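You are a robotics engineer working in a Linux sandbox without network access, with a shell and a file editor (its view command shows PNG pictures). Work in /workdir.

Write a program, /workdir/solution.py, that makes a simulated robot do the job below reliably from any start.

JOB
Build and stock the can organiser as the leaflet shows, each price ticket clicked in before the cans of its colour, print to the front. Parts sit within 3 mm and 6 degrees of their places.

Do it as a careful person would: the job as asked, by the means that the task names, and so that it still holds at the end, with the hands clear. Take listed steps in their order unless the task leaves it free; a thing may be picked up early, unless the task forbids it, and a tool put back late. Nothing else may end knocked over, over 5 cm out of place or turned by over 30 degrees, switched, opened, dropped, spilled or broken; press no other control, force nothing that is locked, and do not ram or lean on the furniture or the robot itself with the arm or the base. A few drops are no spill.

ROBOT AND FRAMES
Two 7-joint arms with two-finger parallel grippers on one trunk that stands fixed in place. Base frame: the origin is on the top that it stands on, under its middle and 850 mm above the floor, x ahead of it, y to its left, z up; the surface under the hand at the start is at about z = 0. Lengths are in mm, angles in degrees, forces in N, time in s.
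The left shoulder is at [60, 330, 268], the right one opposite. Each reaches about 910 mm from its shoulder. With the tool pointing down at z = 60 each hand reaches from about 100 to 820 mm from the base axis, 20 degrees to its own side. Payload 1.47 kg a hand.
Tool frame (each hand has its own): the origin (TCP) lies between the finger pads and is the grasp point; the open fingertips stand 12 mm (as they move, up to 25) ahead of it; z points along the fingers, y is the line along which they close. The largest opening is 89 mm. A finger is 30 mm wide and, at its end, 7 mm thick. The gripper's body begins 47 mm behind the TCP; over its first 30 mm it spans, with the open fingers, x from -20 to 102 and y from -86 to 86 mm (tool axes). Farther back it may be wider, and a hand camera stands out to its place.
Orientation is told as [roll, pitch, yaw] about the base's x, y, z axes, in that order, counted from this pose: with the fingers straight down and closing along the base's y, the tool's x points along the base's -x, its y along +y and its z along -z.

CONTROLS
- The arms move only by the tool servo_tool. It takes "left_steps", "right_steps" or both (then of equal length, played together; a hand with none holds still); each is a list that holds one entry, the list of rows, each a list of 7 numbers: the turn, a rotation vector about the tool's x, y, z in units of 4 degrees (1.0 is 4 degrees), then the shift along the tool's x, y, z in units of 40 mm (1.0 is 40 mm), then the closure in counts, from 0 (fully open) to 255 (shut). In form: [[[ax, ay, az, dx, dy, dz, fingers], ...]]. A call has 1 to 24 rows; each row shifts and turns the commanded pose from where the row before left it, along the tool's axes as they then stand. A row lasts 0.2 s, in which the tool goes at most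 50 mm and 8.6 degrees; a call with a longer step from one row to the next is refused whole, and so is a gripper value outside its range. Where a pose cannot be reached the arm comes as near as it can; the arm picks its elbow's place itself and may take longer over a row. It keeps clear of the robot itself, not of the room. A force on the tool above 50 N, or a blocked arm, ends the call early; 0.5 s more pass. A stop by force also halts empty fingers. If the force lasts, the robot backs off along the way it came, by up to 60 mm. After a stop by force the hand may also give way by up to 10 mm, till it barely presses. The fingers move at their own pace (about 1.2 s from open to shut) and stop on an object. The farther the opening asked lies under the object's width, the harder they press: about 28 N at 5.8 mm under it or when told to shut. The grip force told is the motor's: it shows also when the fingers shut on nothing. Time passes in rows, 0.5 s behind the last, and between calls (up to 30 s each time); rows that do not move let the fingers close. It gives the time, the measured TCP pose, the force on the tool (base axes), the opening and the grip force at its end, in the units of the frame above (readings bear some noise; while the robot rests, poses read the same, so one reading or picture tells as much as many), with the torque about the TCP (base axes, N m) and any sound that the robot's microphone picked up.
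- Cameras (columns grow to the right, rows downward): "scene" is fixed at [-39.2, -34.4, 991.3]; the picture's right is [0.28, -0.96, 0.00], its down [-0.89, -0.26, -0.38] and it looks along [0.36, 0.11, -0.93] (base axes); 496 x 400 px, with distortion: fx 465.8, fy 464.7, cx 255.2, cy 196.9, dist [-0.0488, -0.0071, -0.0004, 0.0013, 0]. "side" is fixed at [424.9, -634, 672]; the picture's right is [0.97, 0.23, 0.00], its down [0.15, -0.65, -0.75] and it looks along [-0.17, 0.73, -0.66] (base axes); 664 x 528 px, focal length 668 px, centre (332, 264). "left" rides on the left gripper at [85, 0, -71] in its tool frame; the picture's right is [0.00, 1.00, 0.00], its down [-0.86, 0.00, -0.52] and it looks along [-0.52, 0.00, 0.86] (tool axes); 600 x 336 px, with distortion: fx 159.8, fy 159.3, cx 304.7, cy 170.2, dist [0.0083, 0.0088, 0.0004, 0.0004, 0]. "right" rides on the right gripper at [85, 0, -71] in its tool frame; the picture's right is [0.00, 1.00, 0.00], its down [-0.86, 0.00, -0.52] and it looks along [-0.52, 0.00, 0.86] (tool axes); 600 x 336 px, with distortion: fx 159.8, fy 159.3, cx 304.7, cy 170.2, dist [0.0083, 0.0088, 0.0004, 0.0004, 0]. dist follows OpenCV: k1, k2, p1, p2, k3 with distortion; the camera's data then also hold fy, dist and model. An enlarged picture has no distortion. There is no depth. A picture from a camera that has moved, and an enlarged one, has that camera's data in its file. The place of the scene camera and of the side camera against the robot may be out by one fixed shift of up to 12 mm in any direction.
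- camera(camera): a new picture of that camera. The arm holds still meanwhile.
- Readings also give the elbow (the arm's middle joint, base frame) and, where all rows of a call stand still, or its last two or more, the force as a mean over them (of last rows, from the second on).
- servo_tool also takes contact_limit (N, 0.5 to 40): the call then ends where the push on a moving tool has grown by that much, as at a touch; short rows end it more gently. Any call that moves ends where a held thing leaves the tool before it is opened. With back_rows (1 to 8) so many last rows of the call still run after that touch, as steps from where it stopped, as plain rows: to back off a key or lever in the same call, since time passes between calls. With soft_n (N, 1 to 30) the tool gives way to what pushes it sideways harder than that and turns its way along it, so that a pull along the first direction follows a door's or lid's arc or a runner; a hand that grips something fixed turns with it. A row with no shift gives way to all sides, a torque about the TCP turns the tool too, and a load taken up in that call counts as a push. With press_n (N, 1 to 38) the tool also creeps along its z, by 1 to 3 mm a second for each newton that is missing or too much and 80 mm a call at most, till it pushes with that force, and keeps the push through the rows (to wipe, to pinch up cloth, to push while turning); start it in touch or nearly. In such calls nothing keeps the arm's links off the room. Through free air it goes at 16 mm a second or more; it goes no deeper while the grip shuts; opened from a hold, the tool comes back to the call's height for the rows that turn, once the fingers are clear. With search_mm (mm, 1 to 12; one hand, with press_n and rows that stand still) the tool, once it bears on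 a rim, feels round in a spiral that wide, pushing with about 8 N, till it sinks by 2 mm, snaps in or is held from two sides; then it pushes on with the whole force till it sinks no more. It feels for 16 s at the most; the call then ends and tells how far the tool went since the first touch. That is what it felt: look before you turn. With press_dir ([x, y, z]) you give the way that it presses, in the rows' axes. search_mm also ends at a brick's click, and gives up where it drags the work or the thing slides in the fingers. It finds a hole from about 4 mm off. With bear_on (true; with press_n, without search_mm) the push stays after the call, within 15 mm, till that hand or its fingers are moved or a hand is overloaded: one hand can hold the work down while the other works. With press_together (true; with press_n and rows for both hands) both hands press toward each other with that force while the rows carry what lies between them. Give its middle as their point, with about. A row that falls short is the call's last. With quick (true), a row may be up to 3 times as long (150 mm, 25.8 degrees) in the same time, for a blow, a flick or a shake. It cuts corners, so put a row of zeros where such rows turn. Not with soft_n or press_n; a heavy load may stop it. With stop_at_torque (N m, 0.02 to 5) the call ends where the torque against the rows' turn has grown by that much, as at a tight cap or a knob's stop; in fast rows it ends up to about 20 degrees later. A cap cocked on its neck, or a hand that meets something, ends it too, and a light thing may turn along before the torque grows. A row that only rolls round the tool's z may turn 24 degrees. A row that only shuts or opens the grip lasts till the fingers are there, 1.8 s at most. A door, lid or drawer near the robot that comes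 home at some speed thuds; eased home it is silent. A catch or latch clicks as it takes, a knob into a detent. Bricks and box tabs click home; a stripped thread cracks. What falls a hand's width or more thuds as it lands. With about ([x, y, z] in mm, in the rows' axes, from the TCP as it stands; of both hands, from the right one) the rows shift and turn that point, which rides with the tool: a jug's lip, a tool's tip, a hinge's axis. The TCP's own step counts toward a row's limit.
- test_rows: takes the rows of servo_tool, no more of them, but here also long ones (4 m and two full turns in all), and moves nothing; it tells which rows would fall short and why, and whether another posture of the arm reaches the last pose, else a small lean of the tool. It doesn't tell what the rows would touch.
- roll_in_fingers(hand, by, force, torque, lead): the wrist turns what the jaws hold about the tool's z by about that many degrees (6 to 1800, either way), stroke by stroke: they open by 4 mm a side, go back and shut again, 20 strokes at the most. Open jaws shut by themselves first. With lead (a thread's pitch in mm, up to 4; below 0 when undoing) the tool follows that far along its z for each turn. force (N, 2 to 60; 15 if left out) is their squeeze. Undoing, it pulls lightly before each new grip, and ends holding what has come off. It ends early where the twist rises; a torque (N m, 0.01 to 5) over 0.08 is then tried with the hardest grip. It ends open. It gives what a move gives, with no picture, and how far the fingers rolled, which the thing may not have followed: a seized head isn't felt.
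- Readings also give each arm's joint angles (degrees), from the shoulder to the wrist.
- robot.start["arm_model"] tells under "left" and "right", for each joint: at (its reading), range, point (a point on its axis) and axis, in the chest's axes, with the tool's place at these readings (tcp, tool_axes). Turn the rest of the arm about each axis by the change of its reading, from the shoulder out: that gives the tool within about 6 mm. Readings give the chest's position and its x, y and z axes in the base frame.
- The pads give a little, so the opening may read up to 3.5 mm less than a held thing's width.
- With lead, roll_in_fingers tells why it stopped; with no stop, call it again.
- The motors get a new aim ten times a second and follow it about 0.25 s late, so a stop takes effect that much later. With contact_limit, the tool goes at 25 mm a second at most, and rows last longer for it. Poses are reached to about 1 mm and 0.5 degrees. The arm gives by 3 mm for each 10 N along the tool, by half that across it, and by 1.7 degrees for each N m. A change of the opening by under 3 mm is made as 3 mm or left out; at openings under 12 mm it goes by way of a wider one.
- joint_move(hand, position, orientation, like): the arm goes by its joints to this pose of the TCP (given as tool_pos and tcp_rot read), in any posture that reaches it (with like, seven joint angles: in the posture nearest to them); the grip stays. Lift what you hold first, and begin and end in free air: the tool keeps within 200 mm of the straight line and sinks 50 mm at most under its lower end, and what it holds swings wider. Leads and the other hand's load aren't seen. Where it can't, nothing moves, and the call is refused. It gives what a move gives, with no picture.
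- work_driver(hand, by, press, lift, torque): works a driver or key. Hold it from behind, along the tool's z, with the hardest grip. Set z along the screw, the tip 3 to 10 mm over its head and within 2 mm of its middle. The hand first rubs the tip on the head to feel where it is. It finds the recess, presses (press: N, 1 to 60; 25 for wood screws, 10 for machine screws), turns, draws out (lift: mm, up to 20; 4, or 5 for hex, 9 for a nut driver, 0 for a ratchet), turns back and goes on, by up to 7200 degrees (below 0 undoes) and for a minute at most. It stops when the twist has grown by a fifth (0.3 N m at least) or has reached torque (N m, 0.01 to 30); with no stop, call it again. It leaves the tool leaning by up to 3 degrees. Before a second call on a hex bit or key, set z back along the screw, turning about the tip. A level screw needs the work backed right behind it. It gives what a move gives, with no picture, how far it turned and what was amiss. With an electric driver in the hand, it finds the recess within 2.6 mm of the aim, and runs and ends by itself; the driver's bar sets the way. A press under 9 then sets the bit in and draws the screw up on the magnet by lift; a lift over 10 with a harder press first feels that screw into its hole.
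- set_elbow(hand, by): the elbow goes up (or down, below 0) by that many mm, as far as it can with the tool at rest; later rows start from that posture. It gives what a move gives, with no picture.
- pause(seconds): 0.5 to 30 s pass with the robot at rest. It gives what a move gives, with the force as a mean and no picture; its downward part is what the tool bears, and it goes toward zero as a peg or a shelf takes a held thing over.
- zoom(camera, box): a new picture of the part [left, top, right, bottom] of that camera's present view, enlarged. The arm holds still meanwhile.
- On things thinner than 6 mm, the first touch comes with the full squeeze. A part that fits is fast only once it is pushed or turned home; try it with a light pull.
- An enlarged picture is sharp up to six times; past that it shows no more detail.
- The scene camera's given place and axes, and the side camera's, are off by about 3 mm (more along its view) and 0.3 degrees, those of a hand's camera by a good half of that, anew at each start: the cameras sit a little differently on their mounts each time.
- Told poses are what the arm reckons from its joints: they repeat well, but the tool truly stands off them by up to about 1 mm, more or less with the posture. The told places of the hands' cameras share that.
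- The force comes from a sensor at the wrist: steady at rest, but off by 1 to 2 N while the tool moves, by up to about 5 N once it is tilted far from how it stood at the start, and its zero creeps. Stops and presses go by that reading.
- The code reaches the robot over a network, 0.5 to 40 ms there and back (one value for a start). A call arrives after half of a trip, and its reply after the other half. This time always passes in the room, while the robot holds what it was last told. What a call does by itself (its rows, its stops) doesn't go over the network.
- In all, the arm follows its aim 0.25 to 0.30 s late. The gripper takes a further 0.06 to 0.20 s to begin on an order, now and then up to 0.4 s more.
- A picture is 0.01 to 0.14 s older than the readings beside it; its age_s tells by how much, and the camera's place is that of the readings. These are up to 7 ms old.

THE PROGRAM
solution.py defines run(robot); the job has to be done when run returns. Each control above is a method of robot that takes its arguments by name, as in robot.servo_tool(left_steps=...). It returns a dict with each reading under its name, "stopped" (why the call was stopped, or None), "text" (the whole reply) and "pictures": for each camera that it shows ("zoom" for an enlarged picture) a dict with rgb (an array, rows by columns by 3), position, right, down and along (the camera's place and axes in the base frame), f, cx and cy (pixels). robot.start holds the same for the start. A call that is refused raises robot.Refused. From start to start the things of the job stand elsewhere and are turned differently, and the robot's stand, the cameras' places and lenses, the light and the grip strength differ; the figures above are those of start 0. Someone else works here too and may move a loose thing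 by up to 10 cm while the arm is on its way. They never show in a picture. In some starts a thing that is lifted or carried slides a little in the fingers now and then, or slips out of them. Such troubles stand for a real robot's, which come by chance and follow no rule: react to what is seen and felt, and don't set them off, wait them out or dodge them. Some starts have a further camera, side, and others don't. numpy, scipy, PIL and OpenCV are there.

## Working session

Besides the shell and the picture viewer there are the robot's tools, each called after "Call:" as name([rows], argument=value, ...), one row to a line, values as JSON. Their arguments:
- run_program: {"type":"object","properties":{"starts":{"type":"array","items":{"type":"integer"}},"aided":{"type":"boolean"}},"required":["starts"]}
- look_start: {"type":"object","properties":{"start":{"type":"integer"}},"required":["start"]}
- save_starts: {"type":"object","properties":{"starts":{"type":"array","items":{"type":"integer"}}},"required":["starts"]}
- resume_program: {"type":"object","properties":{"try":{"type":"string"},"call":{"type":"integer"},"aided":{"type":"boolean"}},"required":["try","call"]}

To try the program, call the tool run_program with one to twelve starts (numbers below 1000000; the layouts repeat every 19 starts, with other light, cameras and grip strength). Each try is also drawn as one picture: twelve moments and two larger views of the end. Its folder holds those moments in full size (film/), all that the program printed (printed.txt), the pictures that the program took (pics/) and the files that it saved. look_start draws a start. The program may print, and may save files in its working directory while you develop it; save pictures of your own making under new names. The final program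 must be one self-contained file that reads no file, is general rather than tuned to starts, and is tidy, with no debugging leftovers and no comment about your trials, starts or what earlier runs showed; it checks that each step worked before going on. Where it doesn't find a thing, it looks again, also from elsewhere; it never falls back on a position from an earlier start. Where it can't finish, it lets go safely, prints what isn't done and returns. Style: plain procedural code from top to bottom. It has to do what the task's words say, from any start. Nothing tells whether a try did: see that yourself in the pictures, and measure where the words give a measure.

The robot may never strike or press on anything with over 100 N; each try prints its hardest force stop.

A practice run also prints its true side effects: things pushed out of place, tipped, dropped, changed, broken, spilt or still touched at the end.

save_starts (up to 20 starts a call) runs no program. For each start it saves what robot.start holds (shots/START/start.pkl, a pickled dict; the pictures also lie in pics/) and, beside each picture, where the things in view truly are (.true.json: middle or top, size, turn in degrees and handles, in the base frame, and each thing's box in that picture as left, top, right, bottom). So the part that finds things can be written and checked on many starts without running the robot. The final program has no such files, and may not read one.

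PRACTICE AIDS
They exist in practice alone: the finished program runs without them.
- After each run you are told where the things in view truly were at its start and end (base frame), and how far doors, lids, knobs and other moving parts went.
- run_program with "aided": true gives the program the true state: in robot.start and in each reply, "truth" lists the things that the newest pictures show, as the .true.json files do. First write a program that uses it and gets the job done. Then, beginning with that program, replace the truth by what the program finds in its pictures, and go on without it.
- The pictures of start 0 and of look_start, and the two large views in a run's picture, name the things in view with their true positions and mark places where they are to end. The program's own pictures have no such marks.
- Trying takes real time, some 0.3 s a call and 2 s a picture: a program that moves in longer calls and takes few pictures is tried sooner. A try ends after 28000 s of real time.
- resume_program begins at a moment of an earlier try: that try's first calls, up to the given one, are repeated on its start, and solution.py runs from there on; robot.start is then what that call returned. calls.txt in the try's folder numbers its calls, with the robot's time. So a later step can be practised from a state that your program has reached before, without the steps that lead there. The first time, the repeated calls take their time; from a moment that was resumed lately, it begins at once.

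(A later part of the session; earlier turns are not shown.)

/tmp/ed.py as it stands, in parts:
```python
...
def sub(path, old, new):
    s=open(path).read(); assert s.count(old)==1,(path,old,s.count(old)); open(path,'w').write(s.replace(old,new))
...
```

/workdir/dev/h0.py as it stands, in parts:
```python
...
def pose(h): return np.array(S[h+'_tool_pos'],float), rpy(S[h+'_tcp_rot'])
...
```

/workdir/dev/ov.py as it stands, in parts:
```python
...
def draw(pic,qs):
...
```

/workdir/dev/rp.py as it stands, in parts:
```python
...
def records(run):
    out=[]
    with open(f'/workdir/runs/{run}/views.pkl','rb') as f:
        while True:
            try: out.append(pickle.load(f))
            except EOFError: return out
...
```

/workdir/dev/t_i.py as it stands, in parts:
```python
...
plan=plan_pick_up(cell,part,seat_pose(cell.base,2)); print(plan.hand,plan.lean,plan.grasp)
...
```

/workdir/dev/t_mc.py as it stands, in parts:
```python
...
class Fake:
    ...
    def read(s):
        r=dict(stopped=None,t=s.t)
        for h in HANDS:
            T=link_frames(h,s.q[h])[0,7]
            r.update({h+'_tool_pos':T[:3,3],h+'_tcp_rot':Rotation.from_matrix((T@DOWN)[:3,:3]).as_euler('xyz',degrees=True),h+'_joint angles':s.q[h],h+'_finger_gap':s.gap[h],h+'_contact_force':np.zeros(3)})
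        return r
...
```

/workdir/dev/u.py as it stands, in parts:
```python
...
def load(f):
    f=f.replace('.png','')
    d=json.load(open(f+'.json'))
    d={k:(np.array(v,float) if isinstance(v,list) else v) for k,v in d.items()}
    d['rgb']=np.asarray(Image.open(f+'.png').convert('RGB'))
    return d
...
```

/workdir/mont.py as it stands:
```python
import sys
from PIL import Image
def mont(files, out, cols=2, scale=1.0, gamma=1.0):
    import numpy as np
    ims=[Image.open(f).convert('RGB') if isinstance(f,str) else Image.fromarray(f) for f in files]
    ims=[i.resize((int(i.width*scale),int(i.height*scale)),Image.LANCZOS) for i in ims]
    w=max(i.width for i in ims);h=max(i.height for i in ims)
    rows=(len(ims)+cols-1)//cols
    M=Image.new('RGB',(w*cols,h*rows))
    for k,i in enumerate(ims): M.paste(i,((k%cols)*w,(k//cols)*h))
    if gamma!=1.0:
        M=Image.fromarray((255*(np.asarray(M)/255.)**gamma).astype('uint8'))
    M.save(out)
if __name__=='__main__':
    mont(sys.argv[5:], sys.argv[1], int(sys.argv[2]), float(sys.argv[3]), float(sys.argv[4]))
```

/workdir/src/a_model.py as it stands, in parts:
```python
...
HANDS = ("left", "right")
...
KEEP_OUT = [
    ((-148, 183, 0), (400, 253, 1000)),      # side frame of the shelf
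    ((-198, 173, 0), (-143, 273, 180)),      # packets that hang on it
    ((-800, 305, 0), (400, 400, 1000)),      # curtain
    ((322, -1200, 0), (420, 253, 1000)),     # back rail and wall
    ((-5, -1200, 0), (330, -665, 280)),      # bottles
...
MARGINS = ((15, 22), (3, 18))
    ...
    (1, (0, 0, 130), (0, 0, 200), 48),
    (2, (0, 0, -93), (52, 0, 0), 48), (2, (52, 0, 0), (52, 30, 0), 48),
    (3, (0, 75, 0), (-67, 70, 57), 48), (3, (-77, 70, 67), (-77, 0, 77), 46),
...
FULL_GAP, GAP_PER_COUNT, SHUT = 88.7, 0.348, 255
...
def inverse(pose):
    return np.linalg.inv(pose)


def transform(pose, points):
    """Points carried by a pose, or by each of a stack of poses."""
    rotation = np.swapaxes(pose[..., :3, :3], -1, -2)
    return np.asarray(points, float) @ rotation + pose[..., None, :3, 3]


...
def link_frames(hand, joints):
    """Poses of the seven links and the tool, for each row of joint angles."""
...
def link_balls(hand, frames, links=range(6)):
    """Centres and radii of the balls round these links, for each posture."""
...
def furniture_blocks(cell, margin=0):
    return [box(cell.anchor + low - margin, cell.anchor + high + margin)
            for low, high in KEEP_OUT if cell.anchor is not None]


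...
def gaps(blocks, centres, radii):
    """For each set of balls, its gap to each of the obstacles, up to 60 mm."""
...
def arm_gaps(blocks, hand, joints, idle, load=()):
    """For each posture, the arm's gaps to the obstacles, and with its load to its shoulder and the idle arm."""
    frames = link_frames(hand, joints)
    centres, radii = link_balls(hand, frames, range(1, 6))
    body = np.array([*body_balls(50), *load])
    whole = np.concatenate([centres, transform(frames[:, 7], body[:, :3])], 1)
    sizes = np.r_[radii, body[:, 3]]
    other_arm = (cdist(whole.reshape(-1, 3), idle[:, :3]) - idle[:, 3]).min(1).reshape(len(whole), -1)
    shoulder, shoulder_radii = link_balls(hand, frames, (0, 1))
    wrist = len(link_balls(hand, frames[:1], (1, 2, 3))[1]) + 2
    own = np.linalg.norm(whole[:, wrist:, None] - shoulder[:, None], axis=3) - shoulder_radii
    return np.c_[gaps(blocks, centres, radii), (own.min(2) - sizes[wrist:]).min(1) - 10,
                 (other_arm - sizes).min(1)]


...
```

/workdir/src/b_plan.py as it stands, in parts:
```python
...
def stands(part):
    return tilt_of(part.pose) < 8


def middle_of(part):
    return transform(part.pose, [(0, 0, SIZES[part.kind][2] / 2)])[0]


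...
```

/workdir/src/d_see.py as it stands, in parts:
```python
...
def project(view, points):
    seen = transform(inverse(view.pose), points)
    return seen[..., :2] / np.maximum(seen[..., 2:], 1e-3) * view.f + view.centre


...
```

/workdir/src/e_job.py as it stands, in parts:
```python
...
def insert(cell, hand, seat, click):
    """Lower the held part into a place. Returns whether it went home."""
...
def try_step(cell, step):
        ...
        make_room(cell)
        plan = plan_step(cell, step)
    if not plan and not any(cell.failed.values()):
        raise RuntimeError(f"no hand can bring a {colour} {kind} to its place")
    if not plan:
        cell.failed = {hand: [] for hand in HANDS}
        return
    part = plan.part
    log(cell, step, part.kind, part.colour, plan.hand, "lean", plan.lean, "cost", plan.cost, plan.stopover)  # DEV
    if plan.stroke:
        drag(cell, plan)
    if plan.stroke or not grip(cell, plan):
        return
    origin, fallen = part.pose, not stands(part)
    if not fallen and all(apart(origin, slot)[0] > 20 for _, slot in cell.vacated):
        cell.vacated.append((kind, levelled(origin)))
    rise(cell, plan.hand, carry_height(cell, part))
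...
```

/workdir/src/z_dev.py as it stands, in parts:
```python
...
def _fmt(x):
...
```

View /workdir/v/a.png

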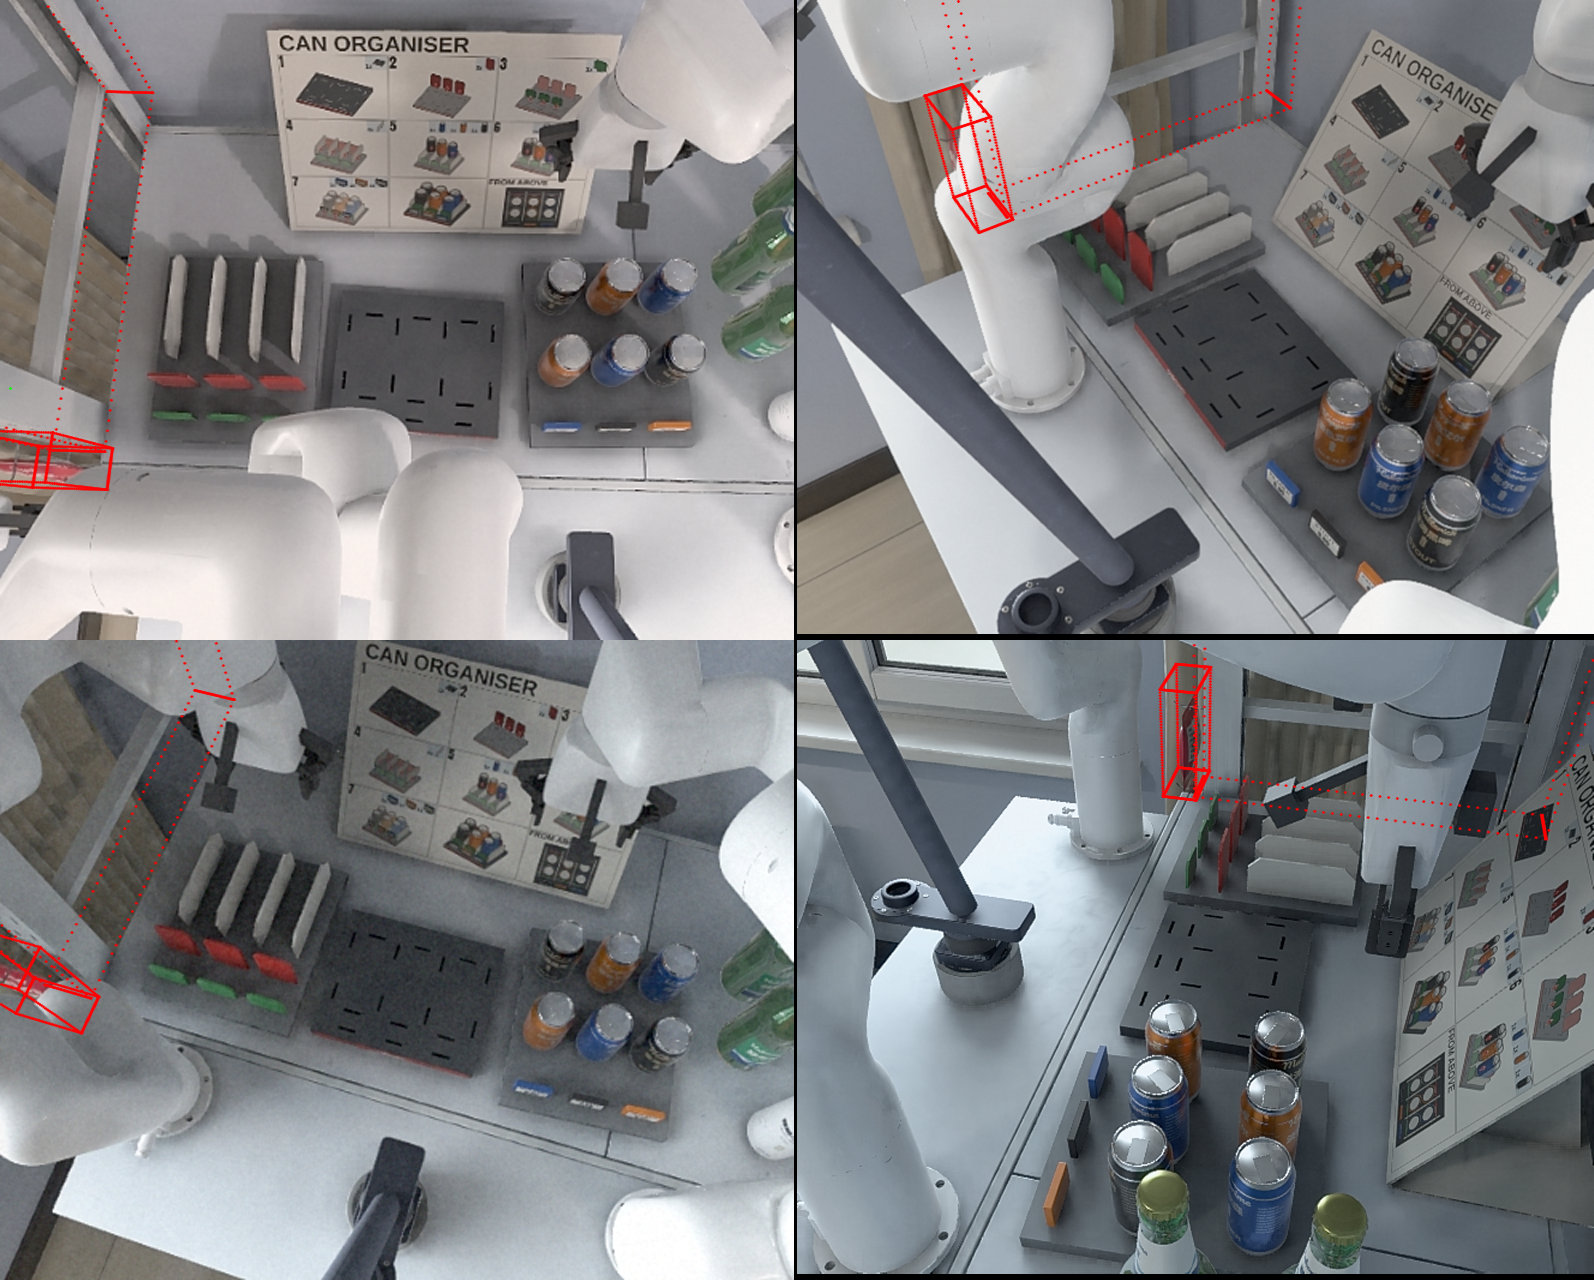

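```bash
cd /workdir && cat > dev/frame4.py <<'E'
from dev.rp import *
rows=np.load('/tmp/left_postures.npy'); ims=[]
for lay in range(19):
  a=np.median(rows[rows[:,10]==lay][:,7:9],0); anchor=np.r_[np.round((a-(308,307))/50)*50+(308,307),0]
  for cam in ('scene','side','left','right'):
    f=f'shots/{lay}/pics/000_{cam}.png'
    if not os.path.exists(f): continue
    v=V(f); h,w=v.rgb.shape[:2]
    zs=np.arange(0,700,25); P=np.array([anchor+(-120,183,z) for z in zs]); uv=project(v,P)
    ok=(uv>5).all(1)&(uv<(w-5,h-5)).all(1)&(transform(inverse(v.pose),P)[:,2]>20)
    if ok.any() and zs[ok].max()>=325: print(lay,cam,zs[ok].max(),anchor)
E
python3 dev/frame4.py
```

```text
1 side 325 [308. 307.   0.]
3 scene 450 [308. 507.   0.]
3 side 350 [308. 507.   0.]
4 scene 575 [308. 507.   0.]
4 side 325 [308. 507.   0.]
5 side 375 [358. 357.   0.]
6 scene 350 [358. 507.   0.]
6 side 525 [358. 507.   0.]
7 side 325 [308. 357.   0.]
9 scene 400 [308. 407.   0.]
9 side 350 [308. 407.   0.]
11 side 350 [358. 357.   0.]
12 side 400 [308. 457.   0.]
13 scene 575 [308. 507.   0.]
13 left 350 [308. 507.   0.]
14 side 375 [308. 357.   0.]
15 side 325 [358. 507.   0.]
15 left 325 [358. 507.   0.]
16 side 400 [308. 507.   0.]
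17 scene 475 [308. 507.   0.]
17 side 350 [308. 507.   0.]
```

```bash
cd /workdir && cat > dev/frame5.py <<'E'
from dev.rp import *
ims=[]
for lay,cam,anchor in ((4,'scene',(308,507,0)),(13,'scene',(308,507,0)),(6,'side',(358,507,0)),(12,'side',(308,457,0))):
    v=V(f'shots/{lay}/pics/000_{cam}.png'); anchor=np.array(anchor,float)
    P=np.array([anchor+(x,183,z) for z in range(0,700,25) for x in (-148,-95)])
    Q=np.array([anchor+(x,183,z) for z in range(0,700,100) for x in np.linspace(-148,-95,12)])
    ims.append(draw(v,[(P,(255,0,0)),(Q,(0,160,0))],zoom=1.5 if cam=='scene' else 1.13))
mont(ims,'v/a.png',2)
E
python3 dev/frame5.py
```

```text
(no output)
```

View /workdir/v/a.png

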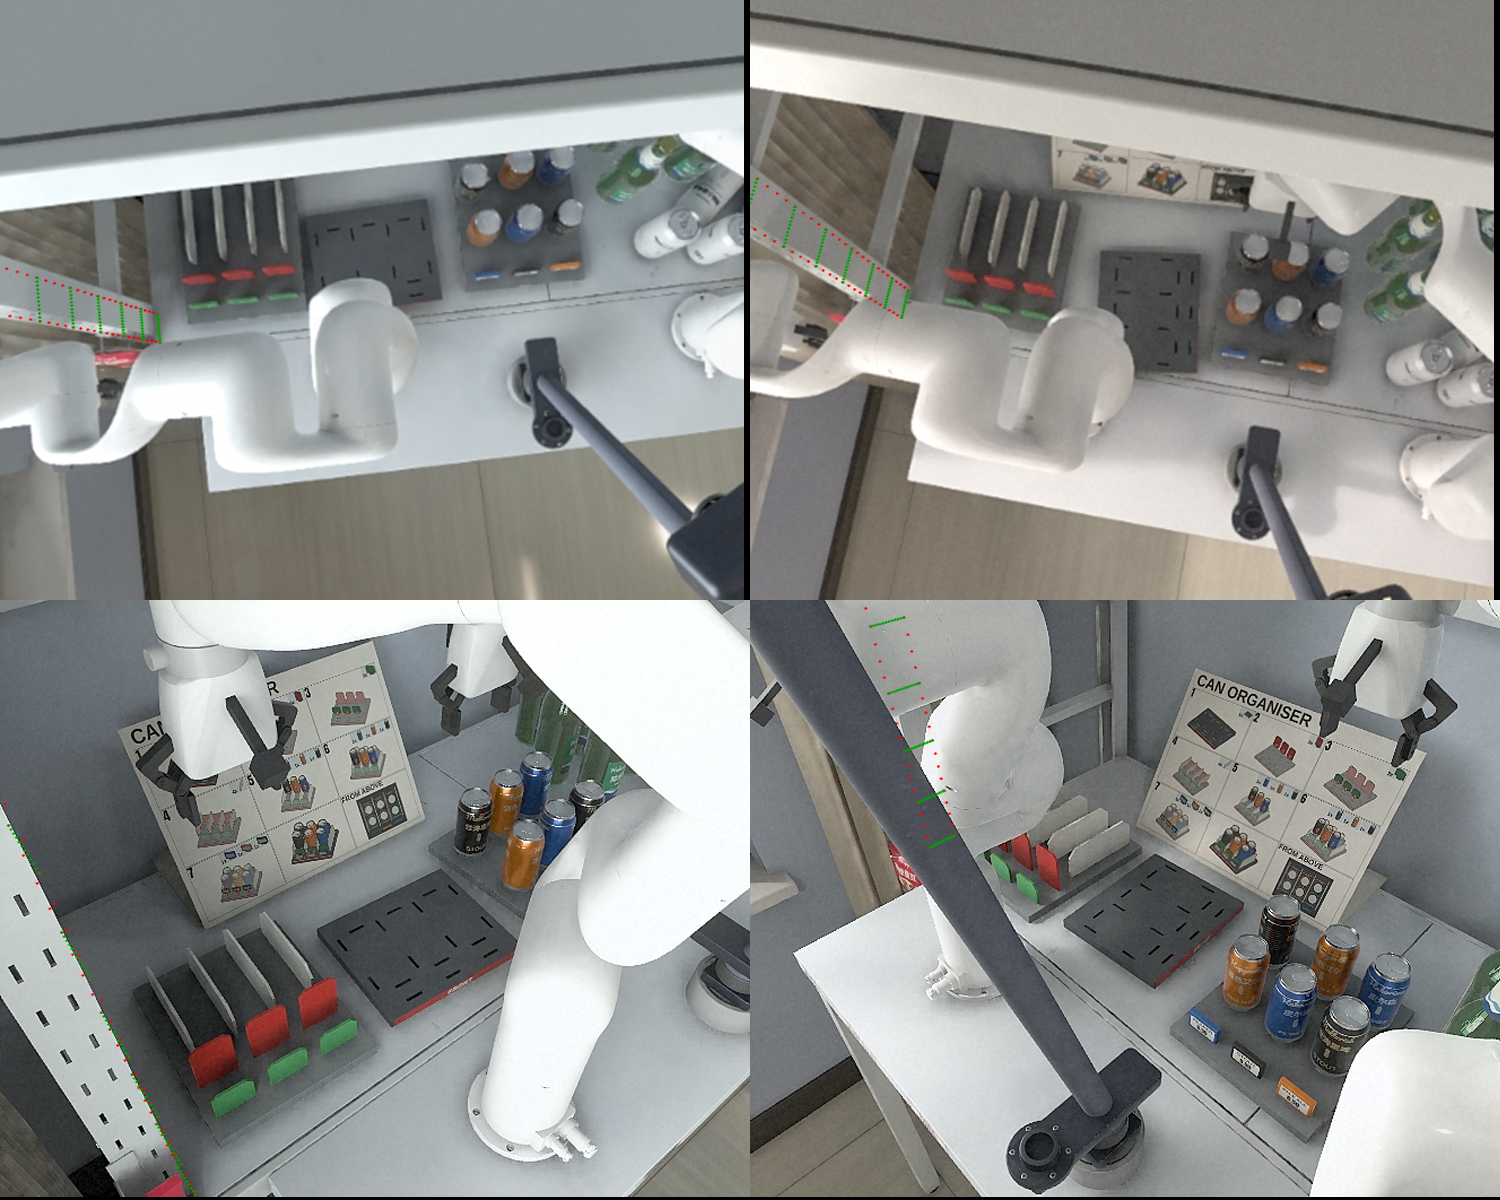

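```bash
cd /workdir && cat > dev/frame6.py <<'E'
from dev.rp import *
rows=np.load('/tmp/left_postures.npy')
nom=np.c_[np.round((rows[:,7]-308)/50)*50+308,np.round((rows[:,8]-307)/50)*50+307,np.zeros(len(rows))]
fr=link_frames('left',rows[:,:7])
lo,hi=map(np.array,KEEP_OUT[0])
for link in (1,2,3,4,5):
    c,r=link_balls('left',fr,(link,)); rel=c-nom[:,None]
    near=np.clip(rel,lo,hi); g=np.linalg.norm(near-rel,axis=2)-r; k=g.argmin(1); i=np.arange(len(rows))
    g=g[i,k]; P=near[i,k]+nom
    loc=np.einsum('nji,nj->ni',fr[:,link,:3,:3],P-fr[:,link,:3,3])
    print('link',link); seen=[]
    for n in np.argsort(g):
        if g[n]>45 or len(seen)>13: break
        if all(np.linalg.norm(loc[n]-s)>14 for s in seen) or rows[n,9]:
            seen.append(loc[n]); print('  gap %.0f'%g[n],loc[n].round(0),'at',near[n,k[n]].round(0),'HIT' if rows[n,9] else '',int(rows[n,10]),rows[n,:4])
E
python3 dev/frame6.py
```

```text
link 1
  gap 44 [ -71. -111.  156.] at [-148.  183.  346.]  0 [158.1 -38.5 -89.9  82.2]
link 2
  gap 28 [ 26. -28.  65.] at [-131.  183.  409.] HIT 10 [114.9 -71.6  -8.7 142.1]
  gap 28 [ 25. -29.  66.] at [-131.  183.  410.] HIT 10 [115.  -71.4  -8.6 142.2]
  gap 32 [66. 55. 75.] at [-148.  183.  323.]  4 [ 92.4 -79.4 -58.7 173.2]
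  gap 33 [52. 49. 79.] at [-148.  183.  329.]  8 [ 94.8 -78.1 -59.  172.8]
  gap 34 [ 21. -31.  70.] at [-129.  183.  418.] HIT 10 [115.7 -69.6  -9.6 141.7]
  gap 35 [43. 39. 82.] at [-148.  183.  332.]  4 [ 96.7 -81.  -42.6 165.4]
  gap 38 [-8. 42. 61.] at [-146.  183.  489.]  9 [105.1 -46.7 -32.5 150.8]
  gap 42 [62. 72. 79.] at [-148.  183.  357.]  4 [ 90.8 -76.1 -41.3 166.7]
  gap 42 [28. 37. 87.] at [-138.  183.  335.]  4 [100.3 -77.4 -56.8 173.3]
  gap 42 [51. 64. 84.] at [-148.  183.  364.]  8 [ 92.9 -74.6 -41.9 166.1]
link 3
  gap 2 [-82. 111.  91.] at [-148.  237.  542.] HIT 0 [ 72.8 -56.6 -17.7 130. ]
  gap 2 [-81. 111.  92.] at [-148.  235.  546.] HIT 0 [ 72.3 -55.7 -17.9 129.1]
  gap 9 [-59. 126.  32.] at [-148.  183.  526.] HIT 0 [ 57.1 -20.  -38.1 172.2]
  gap 9 [-69. 126.  43.] at [-148.  183.  518.] HIT 0 [ 56.7 -28.1 -29.4 173.6]
  gap 10 [-90.  50. 198.] at [-148.  183.  632.] HIT 0 [ 48.9 -42.7 -30.6 111.2]
  gap 11 [-77. 112. 106.] at [-148.  183.  602.]  0 [ 61.7 -38.7 -18.6 114.5]
  gap 19 [-94. 132.  62.] at [-148.  183.  578.]  14 [ 52.7 -21.9 -45.7 128.7]
  gap 19 [-87. 100. 125.] at [-148.  196.  581.]  2 [ 51.7 -37.3 -28.7 124.6]
  gap 20 [-13.  96. -63.] at [-148.  183.  293.]  4 [ 91.4 -75.3 -68.7 175.7]
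  gap 20 [-87. 132.  89.] at [-148.  183.  607.]  18 [-17.1  -6.3   2.6 121. ]
  gap 21 [ -2.  86. -68.] at [-148.  183.  286.]  4 [ 92.4 -79.4 -58.7 173.2]
  gap 22 [ -8. 121. -52.] at [-142.  183.  485.]  9 [ 97.  -34.8 -61.8 130.1]
  gap 23 [-82. 128. 104.] at [-148.  183.  613.]  0 [ 52.1 -32.9 -17.8 114.1]
  gap 23 [-83. 124. 109.] at [-148.  231.  547.] HIT 0 [ 65.5 -54.4 -18.2 131.6]
link 4
  gap 2 [ -35.   39. -146.] at [-148.  183.  627.] HIT 0 [ 48.9 -42.7 -30.6 111.2]
  gap 9 [ -6. 111.  13.] at [ 78. 183. 498.]  14 [-37.5  -7.2  20.  120.5]
  gap 14 [-39.  93.  16.] at [ 14. 183. 478.]  1 [-31.4 -19.9  13.3 127.1]
  gap 20 [  0. 112. -94.] at [-148.  183.  443.]  7 [ 38.6 -75.2 -35.7 163.2]
  gap 22 [-19. 116.  26.] at [-26. 183. 552.]  15 [ 45.7 -12.  -75.7 103.3]
  gap 22 [ -8. 125.   9.] at [-144.  183.  334.]  7 [-10.  -43.5 -24.2 175.9]
  gap 23 [  2. 122.  23.] at [-148.  183.  577.]  12 [  9.1 -53.6 -34.2 132.4]
  gap 26 [-32. 107.  34.] at [-148.  183.  335.]  5 [ -7.7 -40.9 -27.8 173.8]
  gap 26 [-33. 116.  21.] at [ -9. 183. 290.]  4 [-43.1  15.    2.3 132.5]
  gap 27 [-28. 124.  -1.] at [-117.  183.  435.]  12 [ 24.5 -65.8 -48.5 147.9]
  gap 27 [ -2. 114.  42.] at [-148.  183.  487.]  7 [ -5.2 -66.8 -19.  158.4]
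  gap 28 [-20. 108.  44.] at [-148.  183.  408.]  5 [ -5.9 -52.7 -22.9 166.4]
  gap 29 [-22. 128.  14.] at [-44. 183. 314.]  18 [-46.3 -15.2  37.4 160.5]
  gap 30 [-33. 113. -95.] at [-129.  183.  304.]  12 [ 43.3 -58.2 -81.8 157.8]
link 5
  gap 11 [-113.   38.  -11.] at [ 66. 183. 346.]  15 [-38.   11.7  -1.3 125.5]
  gap 14 [-115.   40.   95.] at [-63. 183. 363.]  12 [-33.3 -31.7 -18.5 147.4]
  gap 16 [-126.   29.   95.] at [ 66. 183. 225.]  6 [ 12.2  23.5 -53.1 125.9]
  gap 16 [-114.   32.  -35.] at [-57. 183. 423.]  12 [-32.6 -29.5 -17.6 147.7]
  gap 17 [-102.   33.  -47.] at [-103.  183.  337.]  9 [-18.6 -44.  -36.6 165.7]
  gap 17 [-112.   22.  -47.] at [-103.  183.  226.]  9 [ -7.1 -16.7 -48.  170.8]
  gap 18 [  5.  57. -55.] at [ 83. 183. 460.]  18 [-16.6  -6.8   2.  121.4]
  gap 21 [-127.   37.   -5.] at [-45. 183. 400.]  0 [ 117.1   58.9 -142.3  166.9]
  gap 23 [ -4.  70. -55.] at [ 27. 183. 500.]  1 [-31.4 -19.9  13.3 127.1]
  gap 23 [-118.   50.   -5.] at [ 94. 183. 324.]  4 [-43.8  10.9   3.1 132. ]
  gap 28 [-126.   43.  -27.] at [ 61. 183. 562.]  15 [-26.4  -3.3 -10.4 107.3]
  gap 28 [-96.  31. -65.] at [-46. 183. 261.]  4 [ 16.8   2.6 -72.3 142.8]
  gap 29 [-121.   54.   95.] at [ 59. 183. 299.]  15 [-26.2   3.9 -13.  126.5]
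  gap 29 [-134.   41.   95.] at [-106.  183.  327.]  15 [-50.2 -20.2  -6.  146.2]
```

```bash
cd /workdir && cat > dev/can_map.py <<'E'
from dev.rp import *
runs=sys.argv[1:]; ims=[]
for run in runs:
    R=records(run); seen=[]
    for k,r in enumerate(R):
        cell=SimpleNamespace(**r['state'])
        for p in cell.parts:
            if p.kind=='can' and not stands(p) and not any(cell.held.values()) and all(np.linalg.norm(middle_of(p)-s)>12 for s in seen):
                seen.append(middle_of(p)); print(run,k,p.colour,(middle_of(p)-cell.anchor).round(0),'axis',p.pose[:3,2].round(2))
E
python3 dev/can_map.py $(cd runs; ls -d 040_* | grep -v 104); for s in 209 101 102 106; do echo == $s; tail -n 22 runs/040_start$s/log.txt | grep -av "^  \|^$" | cut -c1-200 | tail -8; done; python3 - <<'E'
import sys; sys.path.insert(0,'/workdir')
from mont import mont; import glob
mont([sorted(glob.glob(f'/workdir/runs/040_start{s}/film/*'))[-1] for s in (209,101,102,103,106)],'/workdir/v/a.png',3,0.9,0.7)
E
```

```text
040_start100 89 blue [ -76. -664.   35.] axis [ 0.15 -0.96 -0.24]
040_start101 59 blue [ 143. -654.   27.] axis [ 1.   -0.08  0.01]
040_start101 72 orange [  21. -410.   43.] axis [ 0.9   0.43 -0.04]
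040_start102 61 orange [ -66. -484.   42.] axis [-0.42 -0.91  0.  ]
040_start102 69 orange [  32. -391.   37.] axis [-1.   -0.03  0.  ]
040_start103 69 blue [  31. -554.   43.] axis [-0.86  0.51  0.01]
040_start103 85 blue [ -70. -489.   58.] axis [-0.8   0.46  0.37]
040_start106 58 blue [ 137. -486.   43.] axis [ 0.47  0.88 -0.02]
040_start209 65 black [  37. -641.   26.] axis [1.   0.02 0.  ]
040_start210 70 black [ -41. -667.   28.] axis [-0.9  -0.45  0.  ]
040_start210 83 blue [  52. -458.   43.] axis [0.82 0.58 0.  ]
040_start211 65 black [  40. -557.   41.] axis [ 0.32 -0.95  0.01]
040_start211 82 black [ 116. -330.   27.] axis [ 0.6   0.8  -0.01]
040_start212 76 blue [ -65. -544.   58.] axis [-0.83 -0.35  0.43]
040_start213 69 blue [  73. -630.   42.] axis [ 0.13 -0.92 -0.36]
040_start213 84 blue [ -27. -380.   28.] axis [-1.   -0.02 -0.  ]
== 209
 579 #428 v74   load 
 587 #431 v74   down 1.1 (-0.50 0.30 -1.8) ()
 587 #431 v74 ~  let go (-0.50 0.30 -1.8)
 592 #435 v75   seen <262.7 -8.8 18.0|-4.0> 0.49 (0.50 4.6) 0.00 
 592 #435 v75   check <-0.5 0.0 0.0|-4.6> 0.50 0.01
 592 #435 v75 TROUBLE Traceback (most recent call last):
RuntimeError: no hand can bring a black can to its place
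 596 #437 v75 end 726.6
== 101
 614 #432 v74   load 
 623 #435 v74   down -0.10 (-0.10 0.30 -1.7) ()
 623 #435 v74 ~  let go (-0.10 0.30 -1.7)
 628 #439 v75   seen <306.3 260.5 18.0|-4.0> 0.56 (0.40 0.15) 0.00 
 628 #439 v75   check <0.0 -0.4 0.0|0.2> 0.40 -0.40
 628 #439 v75 TROUBLE Traceback (most recent call last):
RuntimeError: no hand can bring a blue can to its place
 637 #444 v75 end 778.4
== 102
 592 #425 v77   load 
 600 #428 v77   down -0.20 (-1.0 0.70 0.20) ()
 600 #428 v77 ~  let go (-1.0 0.70 0.20)
 604 #432 v78   seen <344.9 171.3 18.0|3.0> 0.49 (0.73 0.28) 0.00 
 604 #432 v78   check <0.7 0.2 0.0|0.3> 0.73 0.17
 604 #432 v78 TROUBLE Traceback (most recent call last):
RuntimeError: no hand can bring a orange can to its place
 608 #434 v78 end 767.4
== 106
 648 #467 v77 ~can spotted <384.2 -50.0 16.0|0.0> 0.19 (black black black black)
 648 #467 v77 ~can spotted <418.7 -50.0 16.0|0.0> 0.10 (None black black black)
 648 #467 v77 ~can spotted <322.7 -21.5 16.0|0.0> 0.05 (black black black black)
 648 #467 v77 ~can spotted <312.2 -143.0 16.0|0.0> 0.09 (None None black black)
 648 #467 v77 ~fallen can black (((352.5 -26.7 37.1) 91.3 0.57  (black black black black)) ((352.5 -26.7 37.1) 91.3 0.57  (black black black black)))
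 648 #467 v77 TROUBLE Traceback (most recent call last):
RuntimeError: no hand can bring a black can to its place
 663 #470 v77 end 815.1
```

View /workdir/v/a.png

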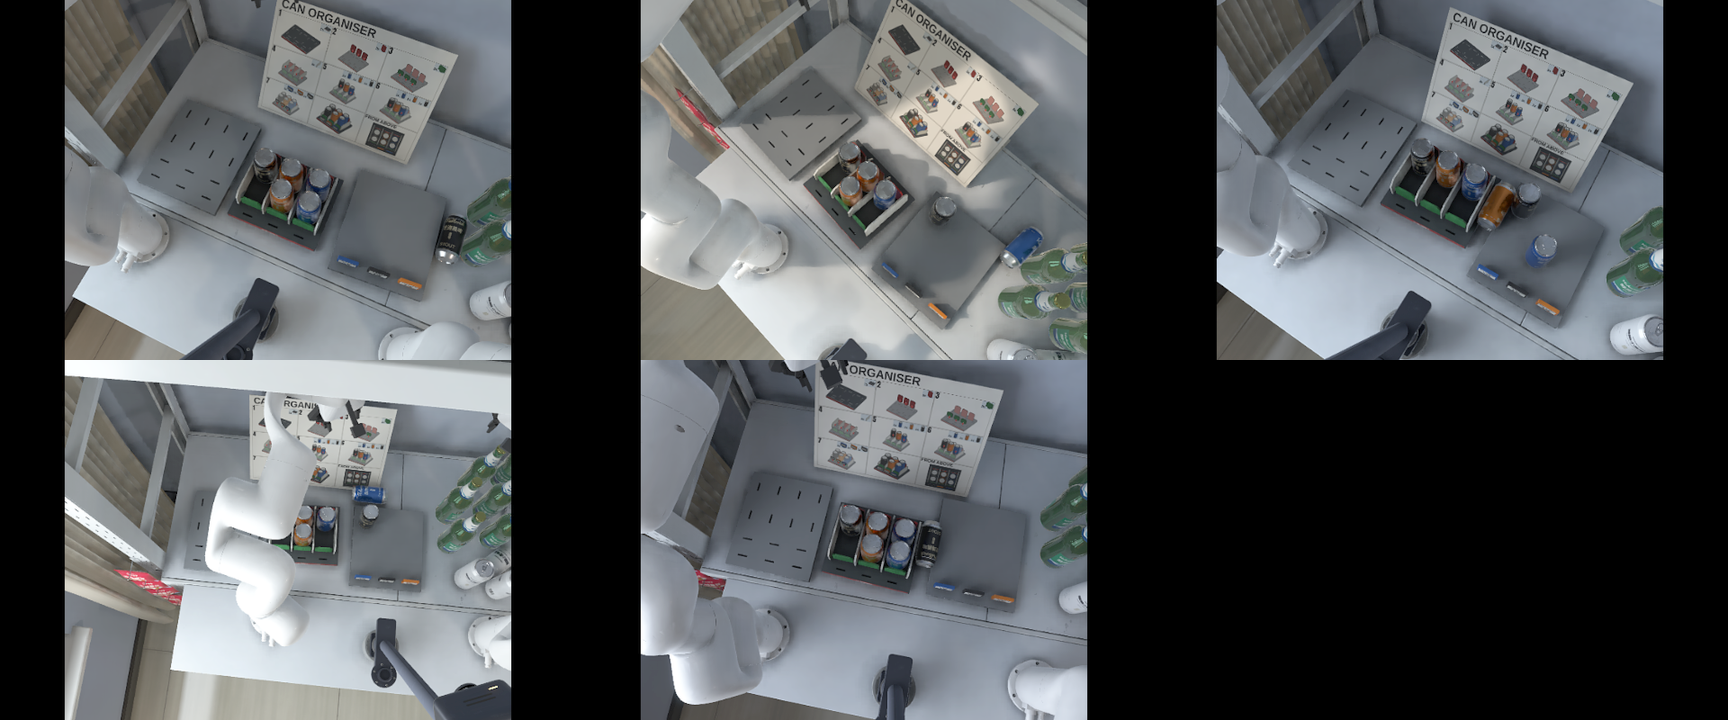

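```bash
cd /workdir && cat dev/t_mc.py; cat dev/t_can.py; cat /tmp/ed.py
```

```text
# kinematic dry run of the job logic on random layouts: t_mc.py first last
import sys,glob,pickle,time,traceback
import numpy as np
exec(''.join(open(f).read() for f in sorted(glob.glob('/workdir/src/[a-e]_*.py'))))
_d=open('/workdir/src/z_dev.py').read(); exec(_d[:_d.index('def log(')])
LOG=[]
def log(cell,*items,verbose=False): LOG.append(' '.join(_fmt(x) for x in items))
def truth(*a): return ''
START=pickle.load(open('/workdir/shots/0/start.pkl','rb'))
class Fake:
    class Refused(Exception): pass
    def __init__(s):
        s.q={h:np.array(START[h+'_joint angles'],float) for h in HANDS}; s.gap={h:88.7 for h in HANDS}; s.t=0; s.min={h:0 for h in HANDS}
        s.start={**START,**s.read()}
    def read(s):
        r=dict(stopped=None,t=s.t)
        for h in HANDS:
            T=link_frames(h,s.q[h])[0,7]
            r.update({h+'_tool_pos':T[:3,3],h+'_tcp_rot':Rotation.from_matrix((T@DOWN)[:3,:3]).as_euler('xyz',degrees=True),h+'_joint angles':s.q[h],h+'_finger_gap':s.gap[h],h+'_contact_force':np.zeros(3)})
        return r
    def joint_move(s,hand,position,orientation,like):
        s.t+=np.abs(s.q[hand]-like).max()/45+.5; s.q[hand]=np.array(like); return s.read()
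    def pause(s,seconds): return s.read()
    def servo_tool(s,left_steps=None,right_steps=None,**k):
        h='left' if left_steps else 'right'; T=link_frames(h,s.q[h])[0,7]
        for row in (left_steps or right_steps)[0]:
            T=T@nudge([*np.multiply(row[3:6],40),*np.multiply(row[:3],4)]); s.t+=.2
            s.q[h]=np.clip(follow(h,[s.q[h]],T,3)[0][0],JOINT_LOW,JOINT_HIGH)
            g=FULL_GAP-row[6]*GAP_PER_COUNT
            if g>s.min[h]: s.min[h]=0
            s.gap[h]=max(g,s.min[h])
        s.t+=.5
        return s.read()
def shut_on(cell,hand,width):
    cell.robot.min[hand]=width; set_fingers(cell,hand,0); return True
def insert(cell,hand,seat,click):
    return come_down(cell,hand,seat@inverse(cell.held[hand].in_hand),36,0) is not None
def see_part(cell,part):
    if part.step is not None and part.kind=='can' and not hasattr(part,'y0'): part.y0=round(float(wrapped(yaw_of(part.pose)-yaw_of(cell.base))))
    if part.step is not None: part.pose=seat_pose(cell.base,part.step)@shift(*RNG.normal(0,0.75 if part.kind=='can' else .3,2))@turn('z',RNG.normal(0,.3))
    return True
def see_base(cell): return True
def look(*a): return SimpleNamespace(calibrated=True)
def fit_base(cell,view,pose,*a): return pose,1
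def camera_correction(*a): return np.eye(4)
def measure_part(view,part): return part.pose
def make(seed):
    cell,S=make0(seed); add_carriers(cell); return cell,S
def add_carriers(cell):
    T=np.array([p.pose for p in cell.parts if p.kind=='ticket'])
    cell.carriers={'rack':upright(*cell.anchor,yaw_of([p.pose for p in cell.parts if p.kind=='divider'][0])),'tray':upright(*np.median(T[:,:2,3],0),0,np.median(yaw_of(T))+90)@shift(100)}
def make0(seed):
    global RNG
    r=RNG=np.random.default_rng(seed); cell=new_cell(Fake())
    if seed>=1900:
        k,anchor,base,parts=pickle.load(open('/workdir/v/layouts.pkl','rb'))[seed%19]
        J=shift(*r.uniform(-6,6,2)); J2=shift(*r.uniform(-2,2,2))@J; a=shift(*anchor); J=J@a@turn('z',r.uniform(-.5,.5))@inverse(a)
        cell.anchor=transform(J,[anchor])[0]; cell.base=J2@base; cell.parts=[new_part(k,c,(J if k in PLATES else J2)@p) for k,c,p in parts]
        return cell,seed%19
    S=np.array([r.choice([0,0,50]),r.choice([0,50,100,150,200,200])])
    rack=upright(*(S+(308,307)+r.uniform(-1,1,2)*(15,12)),16,r.uniform(-5,5))
    cell.anchor=rack[:3,3]*(1,1,0)
    cell.parts=[new_part(k,c,rack@upright(x,y,0,yaw)) for k,c,x,y,yaw in RACK_SLOTS]
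    yaw=r.choice([0,0,0,90,-90,180])+r.uniform(-1,1)*r.choice([5,14])
    cell.base=upright(*(S+(r.uniform(190,340),r.uniform(35,72))),18,yaw)
    tray=upright(*(S+(300,-207)+r.uniform(-1,1,2)*(12,8)),16,r.uniform(-5,5))
    for c,x,y in (('black',-20,-72),('black',80,72),('orange',-20,72),('orange',80,0),('blue',-20,0),('blue',80,-72)):
        j=r.uniform(-17,17,2)*(r.random()<.3)*(y>0); j[1]=abs(j[1])
        cell.parts.append(new_part('can',c,tray@upright(x+j[0],y+j[1],0,r.uniform(-180,180))))
    for c,y in (('blue',72),('black',0),('orange',-72)): cell.parts.append(new_part('ticket',c,tray@upright(-100,y,0,-90)))
    return cell,S
if __name__=='__main__':
  for seed in (range(int(sys.argv[1]),int(sys.argv[2])) if len(sys.argv)==3 else [int(sys.argv[1])]):
    cell,S=make(seed); LOG.clear(); t0=time.time(); b0=cell.base; res='ok'
    try:
        raised = cell.aim["right"].copy(); raised[[0, 2], 3] = 380, 370; servo(cell,'right',(raised,45))
        cell.rest={h:rest_posture(cell,h) for h in HANDS}
        calibrate(cell,'right'); n=len(list(islice(views_over(cell,cell.anchor+(-10,-514,66),(270,270,0)),2))); calibrate(cell,'left')
        if n<2 or len(cell.corrections)<2: res='SURVEY %d %s'%(n,list(cell.corrections))
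        do_job(cell)
        for p in cell.parts:
            if p.kind=='tall stop':
                p.pose=seat_pose(cell.base,p.step)@turn('x',-5)
                if not push_upright(cell,p): LOG.append('NO PUSH %d %s'%(p.step,np.allclose(p.pose,seat_pose(cell.base,p.step))))
    except RuntimeError as e: res='FAIL %s step %s'%(e,open_steps(cell)[:1])
    except Exception: res='CRASH '+traceback.format_exc()
    notes=[l[:40] for l in LOG if any(w in l for w in('NO ','SHORT','FAILED','HANDED','fallen'))]
    costs=[float(l.split('cost ')[1].split()[0]) for l in LOG if ' cost ' in l]
    print(seed,res,'S',S,'base',_fmt(b0),'slid %.0f'%(cell.base[0,3]-b0[0,3]),'x%d'%sum('slid (' in l for l in LOG),'maxcost %.0f'%max(costs or [0]),'stopovers',sum(' cost ' in l and l.endswith('>') for l in LOG),'t %.0f cpu %.0f'%(cell.robot.t,time.time()-t0),[p.y0 for p in cell.parts if getattr(p,'y0',0)],notes[:4],flush=True)
    if len(sys.argv)==2: print('\n'.join(l for l in LOG if not any(w in l for w in('reached','let go','check','load'))))
# kinematic dry run: a can topples after its lift
exec(open('/workdir/dev/t_mc.py').read().split("if __name__")[0])
def lay(cell,part,r):
    others=imagine(cell,parts=[p for p in cell.parts if p is not part]); o=part.pose[:3,3]
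    blocks=furniture_blocks(cell)+obstacles(imagine(others,anchor=None))
    while True:
        xy=o[:2]+r.normal(0,70,2); pose=upright(*xy,26.6+16*is_over(cell.carriers['tray'],np.r_[xy,0]),r.uniform(0,360))@turn('y',90)@shift(z=-55.5)
        def room(p): return tool_gaps(blocks,p[None],ball_row((0,0,22),(0,0,89),26.5,10)).min()
        if room(pose)<0: continue
        way=pose[:3,1]*r.choice([-1,1])
        for _ in range(int(r.uniform(0,60))):
            if room(shift(*way)@pose)>0 and is_over(cell.carriers['tray'],(shift(*way)@pose@shift(z=55))[:3,3])==(pose[2,3]>30): pose=shift(*way)@pose
        return pose
for seed in (range(int(sys.argv[1]),int(sys.argv[2])) if len(sys.argv)==3 else [int(sys.argv[1])]):
    cell,S=make(seed); r=np.random.default_rng(seed); LOG.clear(); res='ok'
    cell.rest={h:rest_posture(cell,h) for h in HANDS}
    for h in HANDS: cell.robot.q[h]=cell.rest[h].copy()
    call(cell,'pause',seconds=1); cell.aim={h:tool_pose(cell,h) for h in HANDS}
    cell.base=shift({3:46,4:70,6:25,8:70,10:25,12:-25,17:45}.get(S,0))@cell.base
    step=int(r.integers(10,16))
    for s in range(step):
        p=spare_parts(cell,s)[0]; cell.vacated.append((p.kind,p.pose)); p.step=s; p.pose=seat_pose(cell.base,s)
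    part=spare_parts(cell,step)[0]; cell.vacated.append(('can',part.pose)); part.pose=lay(cell,part,r)
    where='%s dir %.0f'%(_fmt(middle_of(part)-cell.anchor-TRAY_FROM_RACK),np.degrees(np.arctan2(part.pose[1,2],part.pose[0,2]))); t0=time.time()
    try:
        for _ in range(9):
            if part.step is None: try_step(cell,open_steps(cell)[0])
        if part.step is None: res='UNDONE'
    except RuntimeError as e: res='FAIL %s'%e
    except Exception: res='CRASH '+traceback.format_exc()
    notes=[l[:12] if 'fallen' not in l else l.split('(fallen')[1].split(')')[0] for l in LOG if any(w in l for w in('NO ','SHORT','FAILED','HANDED','fallen'))]
    print(seed,res,'S',S,'step',step,part.step,where,'t %.0f cpu %.0f'%(cell.robot.t,time.time()-t0),notes[:6],flush=True)
    if len(sys.argv)==2: print('\n'.join(LOG))
import re
def sub(path, old, new):
    s=open(path).read(); assert s.count(old)==1,(path,old,s.count(old)); open(path,'w').write(s.replace(old,new))
A,B,C,D,E=['/workdir/src/'+n for n in ('a_model.py','b_plan.py','c_move.py','d_see.py','e_job.py')]
```

```bash
cd /workdir && export OMP_NUM_THREADS=1 OPENBLAS_NUM_THREADS=1 && sed -i "s/'stopovers',sum/'tight',sum('TIGHT' in l for l in LOG),'stopovers',sum/" dev/t_mc.py && python3 - <<'E'
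exec(open('/tmp/ed.py').read())
sub(E,'"cost", plan.cost, plan.stopover)  # DEV','"cost", plan.cost, "TIGHT" * (cell.margins != MARGINS[0]), plan.stopover)  # DEV')
E
(python3 dev/t_mc.py 1900 1910 > /tmp/a0.txt & python3 dev/t_mc.py 1910 1919 > /tmp/a1.txt; wait); cat /tmp/a0.txt /tmp/a1.txt | cut -c1-170
```

```text
1900 ok S 0 base <284.6 58.0 18.0|0.6> slid 0 x0 maxcost 25 tight 1 stopovers 2 t 480 cpu 39 [] []
1901 ok S 1 base <269.5 51.1 18.0|-4.0> slid 0 x0 maxcost 28 tight 1 stopovers 1 t 466 cpu 25 [] []
1902 ok S 2 base <252.5 70.2 18.0|-94.7> slid 0 x0 maxcost 18 tight 1 stopovers 1 t 481 cpu 24 [] []
1903 ok S 3 base <284.4 251.3 18.0|1.8> slid 46 x1 maxcost 21 tight 0 stopovers 0 t 423 cpu 12 [] []
1904 ok S 4 base <257.9 260.4 18.0|1.6> slid 71 x1 maxcost 20 tight 0 stopovers 0 t 424 cpu 14 [] []
1905 ok S 5 base <239.6 91.0 18.0|6.0> slid 0 x0 maxcost 16 tight 0 stopovers 0 t 438 cpu 15 [] []
1906 ok S 6 base <322.0 258.0 18.0|-4.0> slid 26 x1 maxcost 15 tight 0 stopovers 0 t 413 cpu 11 [] []
1907 ok S 7 base <316.5 109.5 18.0|2.8> slid 0 x0 maxcost 20 tight 0 stopovers 0 t 445 cpu 13 [] []
1908 ok S 8 base <252.2 259.9 18.0|2.8> slid 71 x1 maxcost 24 tight 0 stopovers 0 t 467 cpu 13 [] []
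1909 ok S 9 base <269.0 156.4 18.0|-2.9> slid 0 x0 maxcost 29 tight 1 stopovers 0 t 431 cpu 35 [] []
1910 ok S 10 base <291.1 207.6 18.0|-2.8> slid 26 x1 maxcost 20 tight 0 stopovers 0 t 422 cpu 10 [] []
1911 ok S 11 base <320.9 109.7 18.0|-3.4> slid 0 x0 maxcost 17 tight 0 stopovers 0 t 417 cpu 9 [] []
1912 ok S 12 base <325.1 218.8 18.0|93.3> slid -26 x1 maxcost 15 tight 0 stopovers 0 t 445 cpu 16 [] []
1913 ok S 13 base <247.5 230.0 18.0|97.8> slid 0 x0 maxcost 18 tight 0 stopovers 0 t 468 cpu 20 [] []
1914 ok S 14 base <337.7 102.5 18.0|-0.5> slid 0 x0 maxcost 21 tight 0 stopovers 0 t 461 cpu 14 [] []
1915 ok S 15 base <362.7 263.4 18.0|-1.3> slid 0 x0 maxcost 15 tight 0 stopovers 0 t 390 cpu 11 [] []
1916 ok S 16 base <271.1 245.5 18.0|88.3> slid 0 x0 maxcost 17 tight 0 stopovers 0 t 452 cpu 17 [] []
1917 ok S 17 base <287.4 251.5 18.0|-0.3> slid 46 x1 maxcost 18 tight 0 stopovers 0 t 425 cpu 12 [] []
1918 ok S 18 base <227.3 36.0 18.0|-102.9> slid 0 x0 maxcost 24 tight 0 stopovers 1 t 483 cpu 22 [] []
```

```bash
cd /workdir && export OMP_NUM_THREADS=1 OPENBLAS_NUM_THREADS=1 && python3 - <<'E'
exec(open('/tmp/ed.py').read())
T='/workdir/dev/t_mc.py'
sub(T,"s.t+=np.abs(s.q[hand]-like).max()/45+.5;","PATH[hand]+=list(np.linspace(s.q[hand],like,12)); s.t+=np.abs(s.q[hand]-like).max()/45+.5;")
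sub(T,"            g=FULL_GAP","            PATH[h].append(s.q[h]); g=FULL_GAP")
sub(T,"class Fake:","""PATH={h:[] for h in HANDS}
def nearest(cell):
    out=[min(gaps(furniture_blocks(cell),*link_balls(h,link_frames(h,np.array(PATH[h])),(k,))).min() for h in HANDS) for k in range(1,6)]
    for h in HANDS: PATH[h].clear()
    return 'near '+' '.join('%.0f'%g for g in out)
class Fake:""")
sub(T,"'S',S,'base',_fmt(b0),","nearest(cell),")
sub(A,"    (2, (0, 0, -93), (52, 0, 0), 48), (2, (52, 0, 0), (52, 30, 0), 48),","    (2, (0, 0, -93), (52, 0, 0), 48), (2, (52, 0, 0), (52, 30, 0), 48), (2, (30, -8, 8), (30, -8, 8), 60),")
sub(A,"    return np.c_[gaps(blocks, centres, radii), (own","    return np.c_[gaps(blocks, centres, radii + 8), (own")
E
(python3 dev/t_mc.py 1900 1910 > /tmp/a0.txt & python3 dev/t_mc.py 1910 1919 > /tmp/a1.txt; wait); cat /tmp/a0.txt /tmp/a1.txt | cut -c1-170
```

```text
1900 ok near 60 60 32 56 46 slid 0 x0 maxcost 25 tight 1 stopovers 2 t 481 cpu 39 [] []
1901 ok near 60 60 25 56 46 slid 0 x0 maxcost 28 tight 1 stopovers 1 t 471 cpu 26 [] []
1902 ok near 60 60 25 52 43 slid 0 x0 maxcost 16 tight 1 stopovers 1 t 489 cpu 25 [] []
1903 ok near 60 60 60 60 37 slid 46 x1 maxcost 23 tight 0 stopovers 0 t 440 cpu 13 [] []
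1904 ok near 60 60 60 58 38 slid 71 x1 maxcost 20 tight 0 stopovers 0 t 424 cpu 13 [] []
1905 ok near 60 60 48 56 59 slid 0 x0 maxcost 18 tight 0 stopovers 0 t 433 cpu 14 [] []
1906 ok near 60 60 60 58 36 slid 26 x1 maxcost 15 tight 0 stopovers 0 t 413 cpu 11 [] []
1907 ok near 60 60 48 60 39 slid 0 x0 maxcost 20 tight 0 stopovers 0 t 445 cpu 13 [] []
1908 ok near 60 60 58 60 37 slid 97 x2 maxcost 16 tight 0 stopovers 0 t 443 cpu 12 [] ['NO PUSH 1 False']
1909 ok near 60 32 28 19 17 slid 0 x0 maxcost 33 tight 1 stopovers 0 t 436 cpu 37 [] []
1910 ok near 60 60 60 53 45 slid 26 x1 maxcost 19 tight 0 stopovers 0 t 439 cpu 10 [] []
1911 ok near 60 60 42 55 43 slid 0 x0 maxcost 17 tight 0 stopovers 0 t 417 cpu 10 [] []
1912 ok near 60 60 50 55 57 slid -26 x1 maxcost 16 tight 0 stopovers 0 t 457 cpu 18 [] []
1913 ok near 60 30 43 60 57 slid 0 x0 maxcost 22 tight 0 stopovers 0 t 453 cpu 20 [-180] []
1914 ok near 60 60 47 60 40 slid 0 x0 maxcost 21 tight 0 stopovers 0 t 455 cpu 15 [] []
1915 ok near 60 60 60 55 42 slid 0 x0 maxcost 15 tight 0 stopovers 0 t 390 cpu 11 [] []
1916 ok near 60 60 60 60 50 slid 0 x0 maxcost 18 tight 0 stopovers 0 t 437 cpu 16 [-180] []
1917 ok near 60 60 60 59 43 slid 46 x1 maxcost 18 tight 0 stopovers 0 t 424 cpu 11 [] []
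1918 ok near 60 60 31 58 56 slid 0 x0 maxcost 26 tight 0 stopovers 1 t 491 cpu 23 [] []
```

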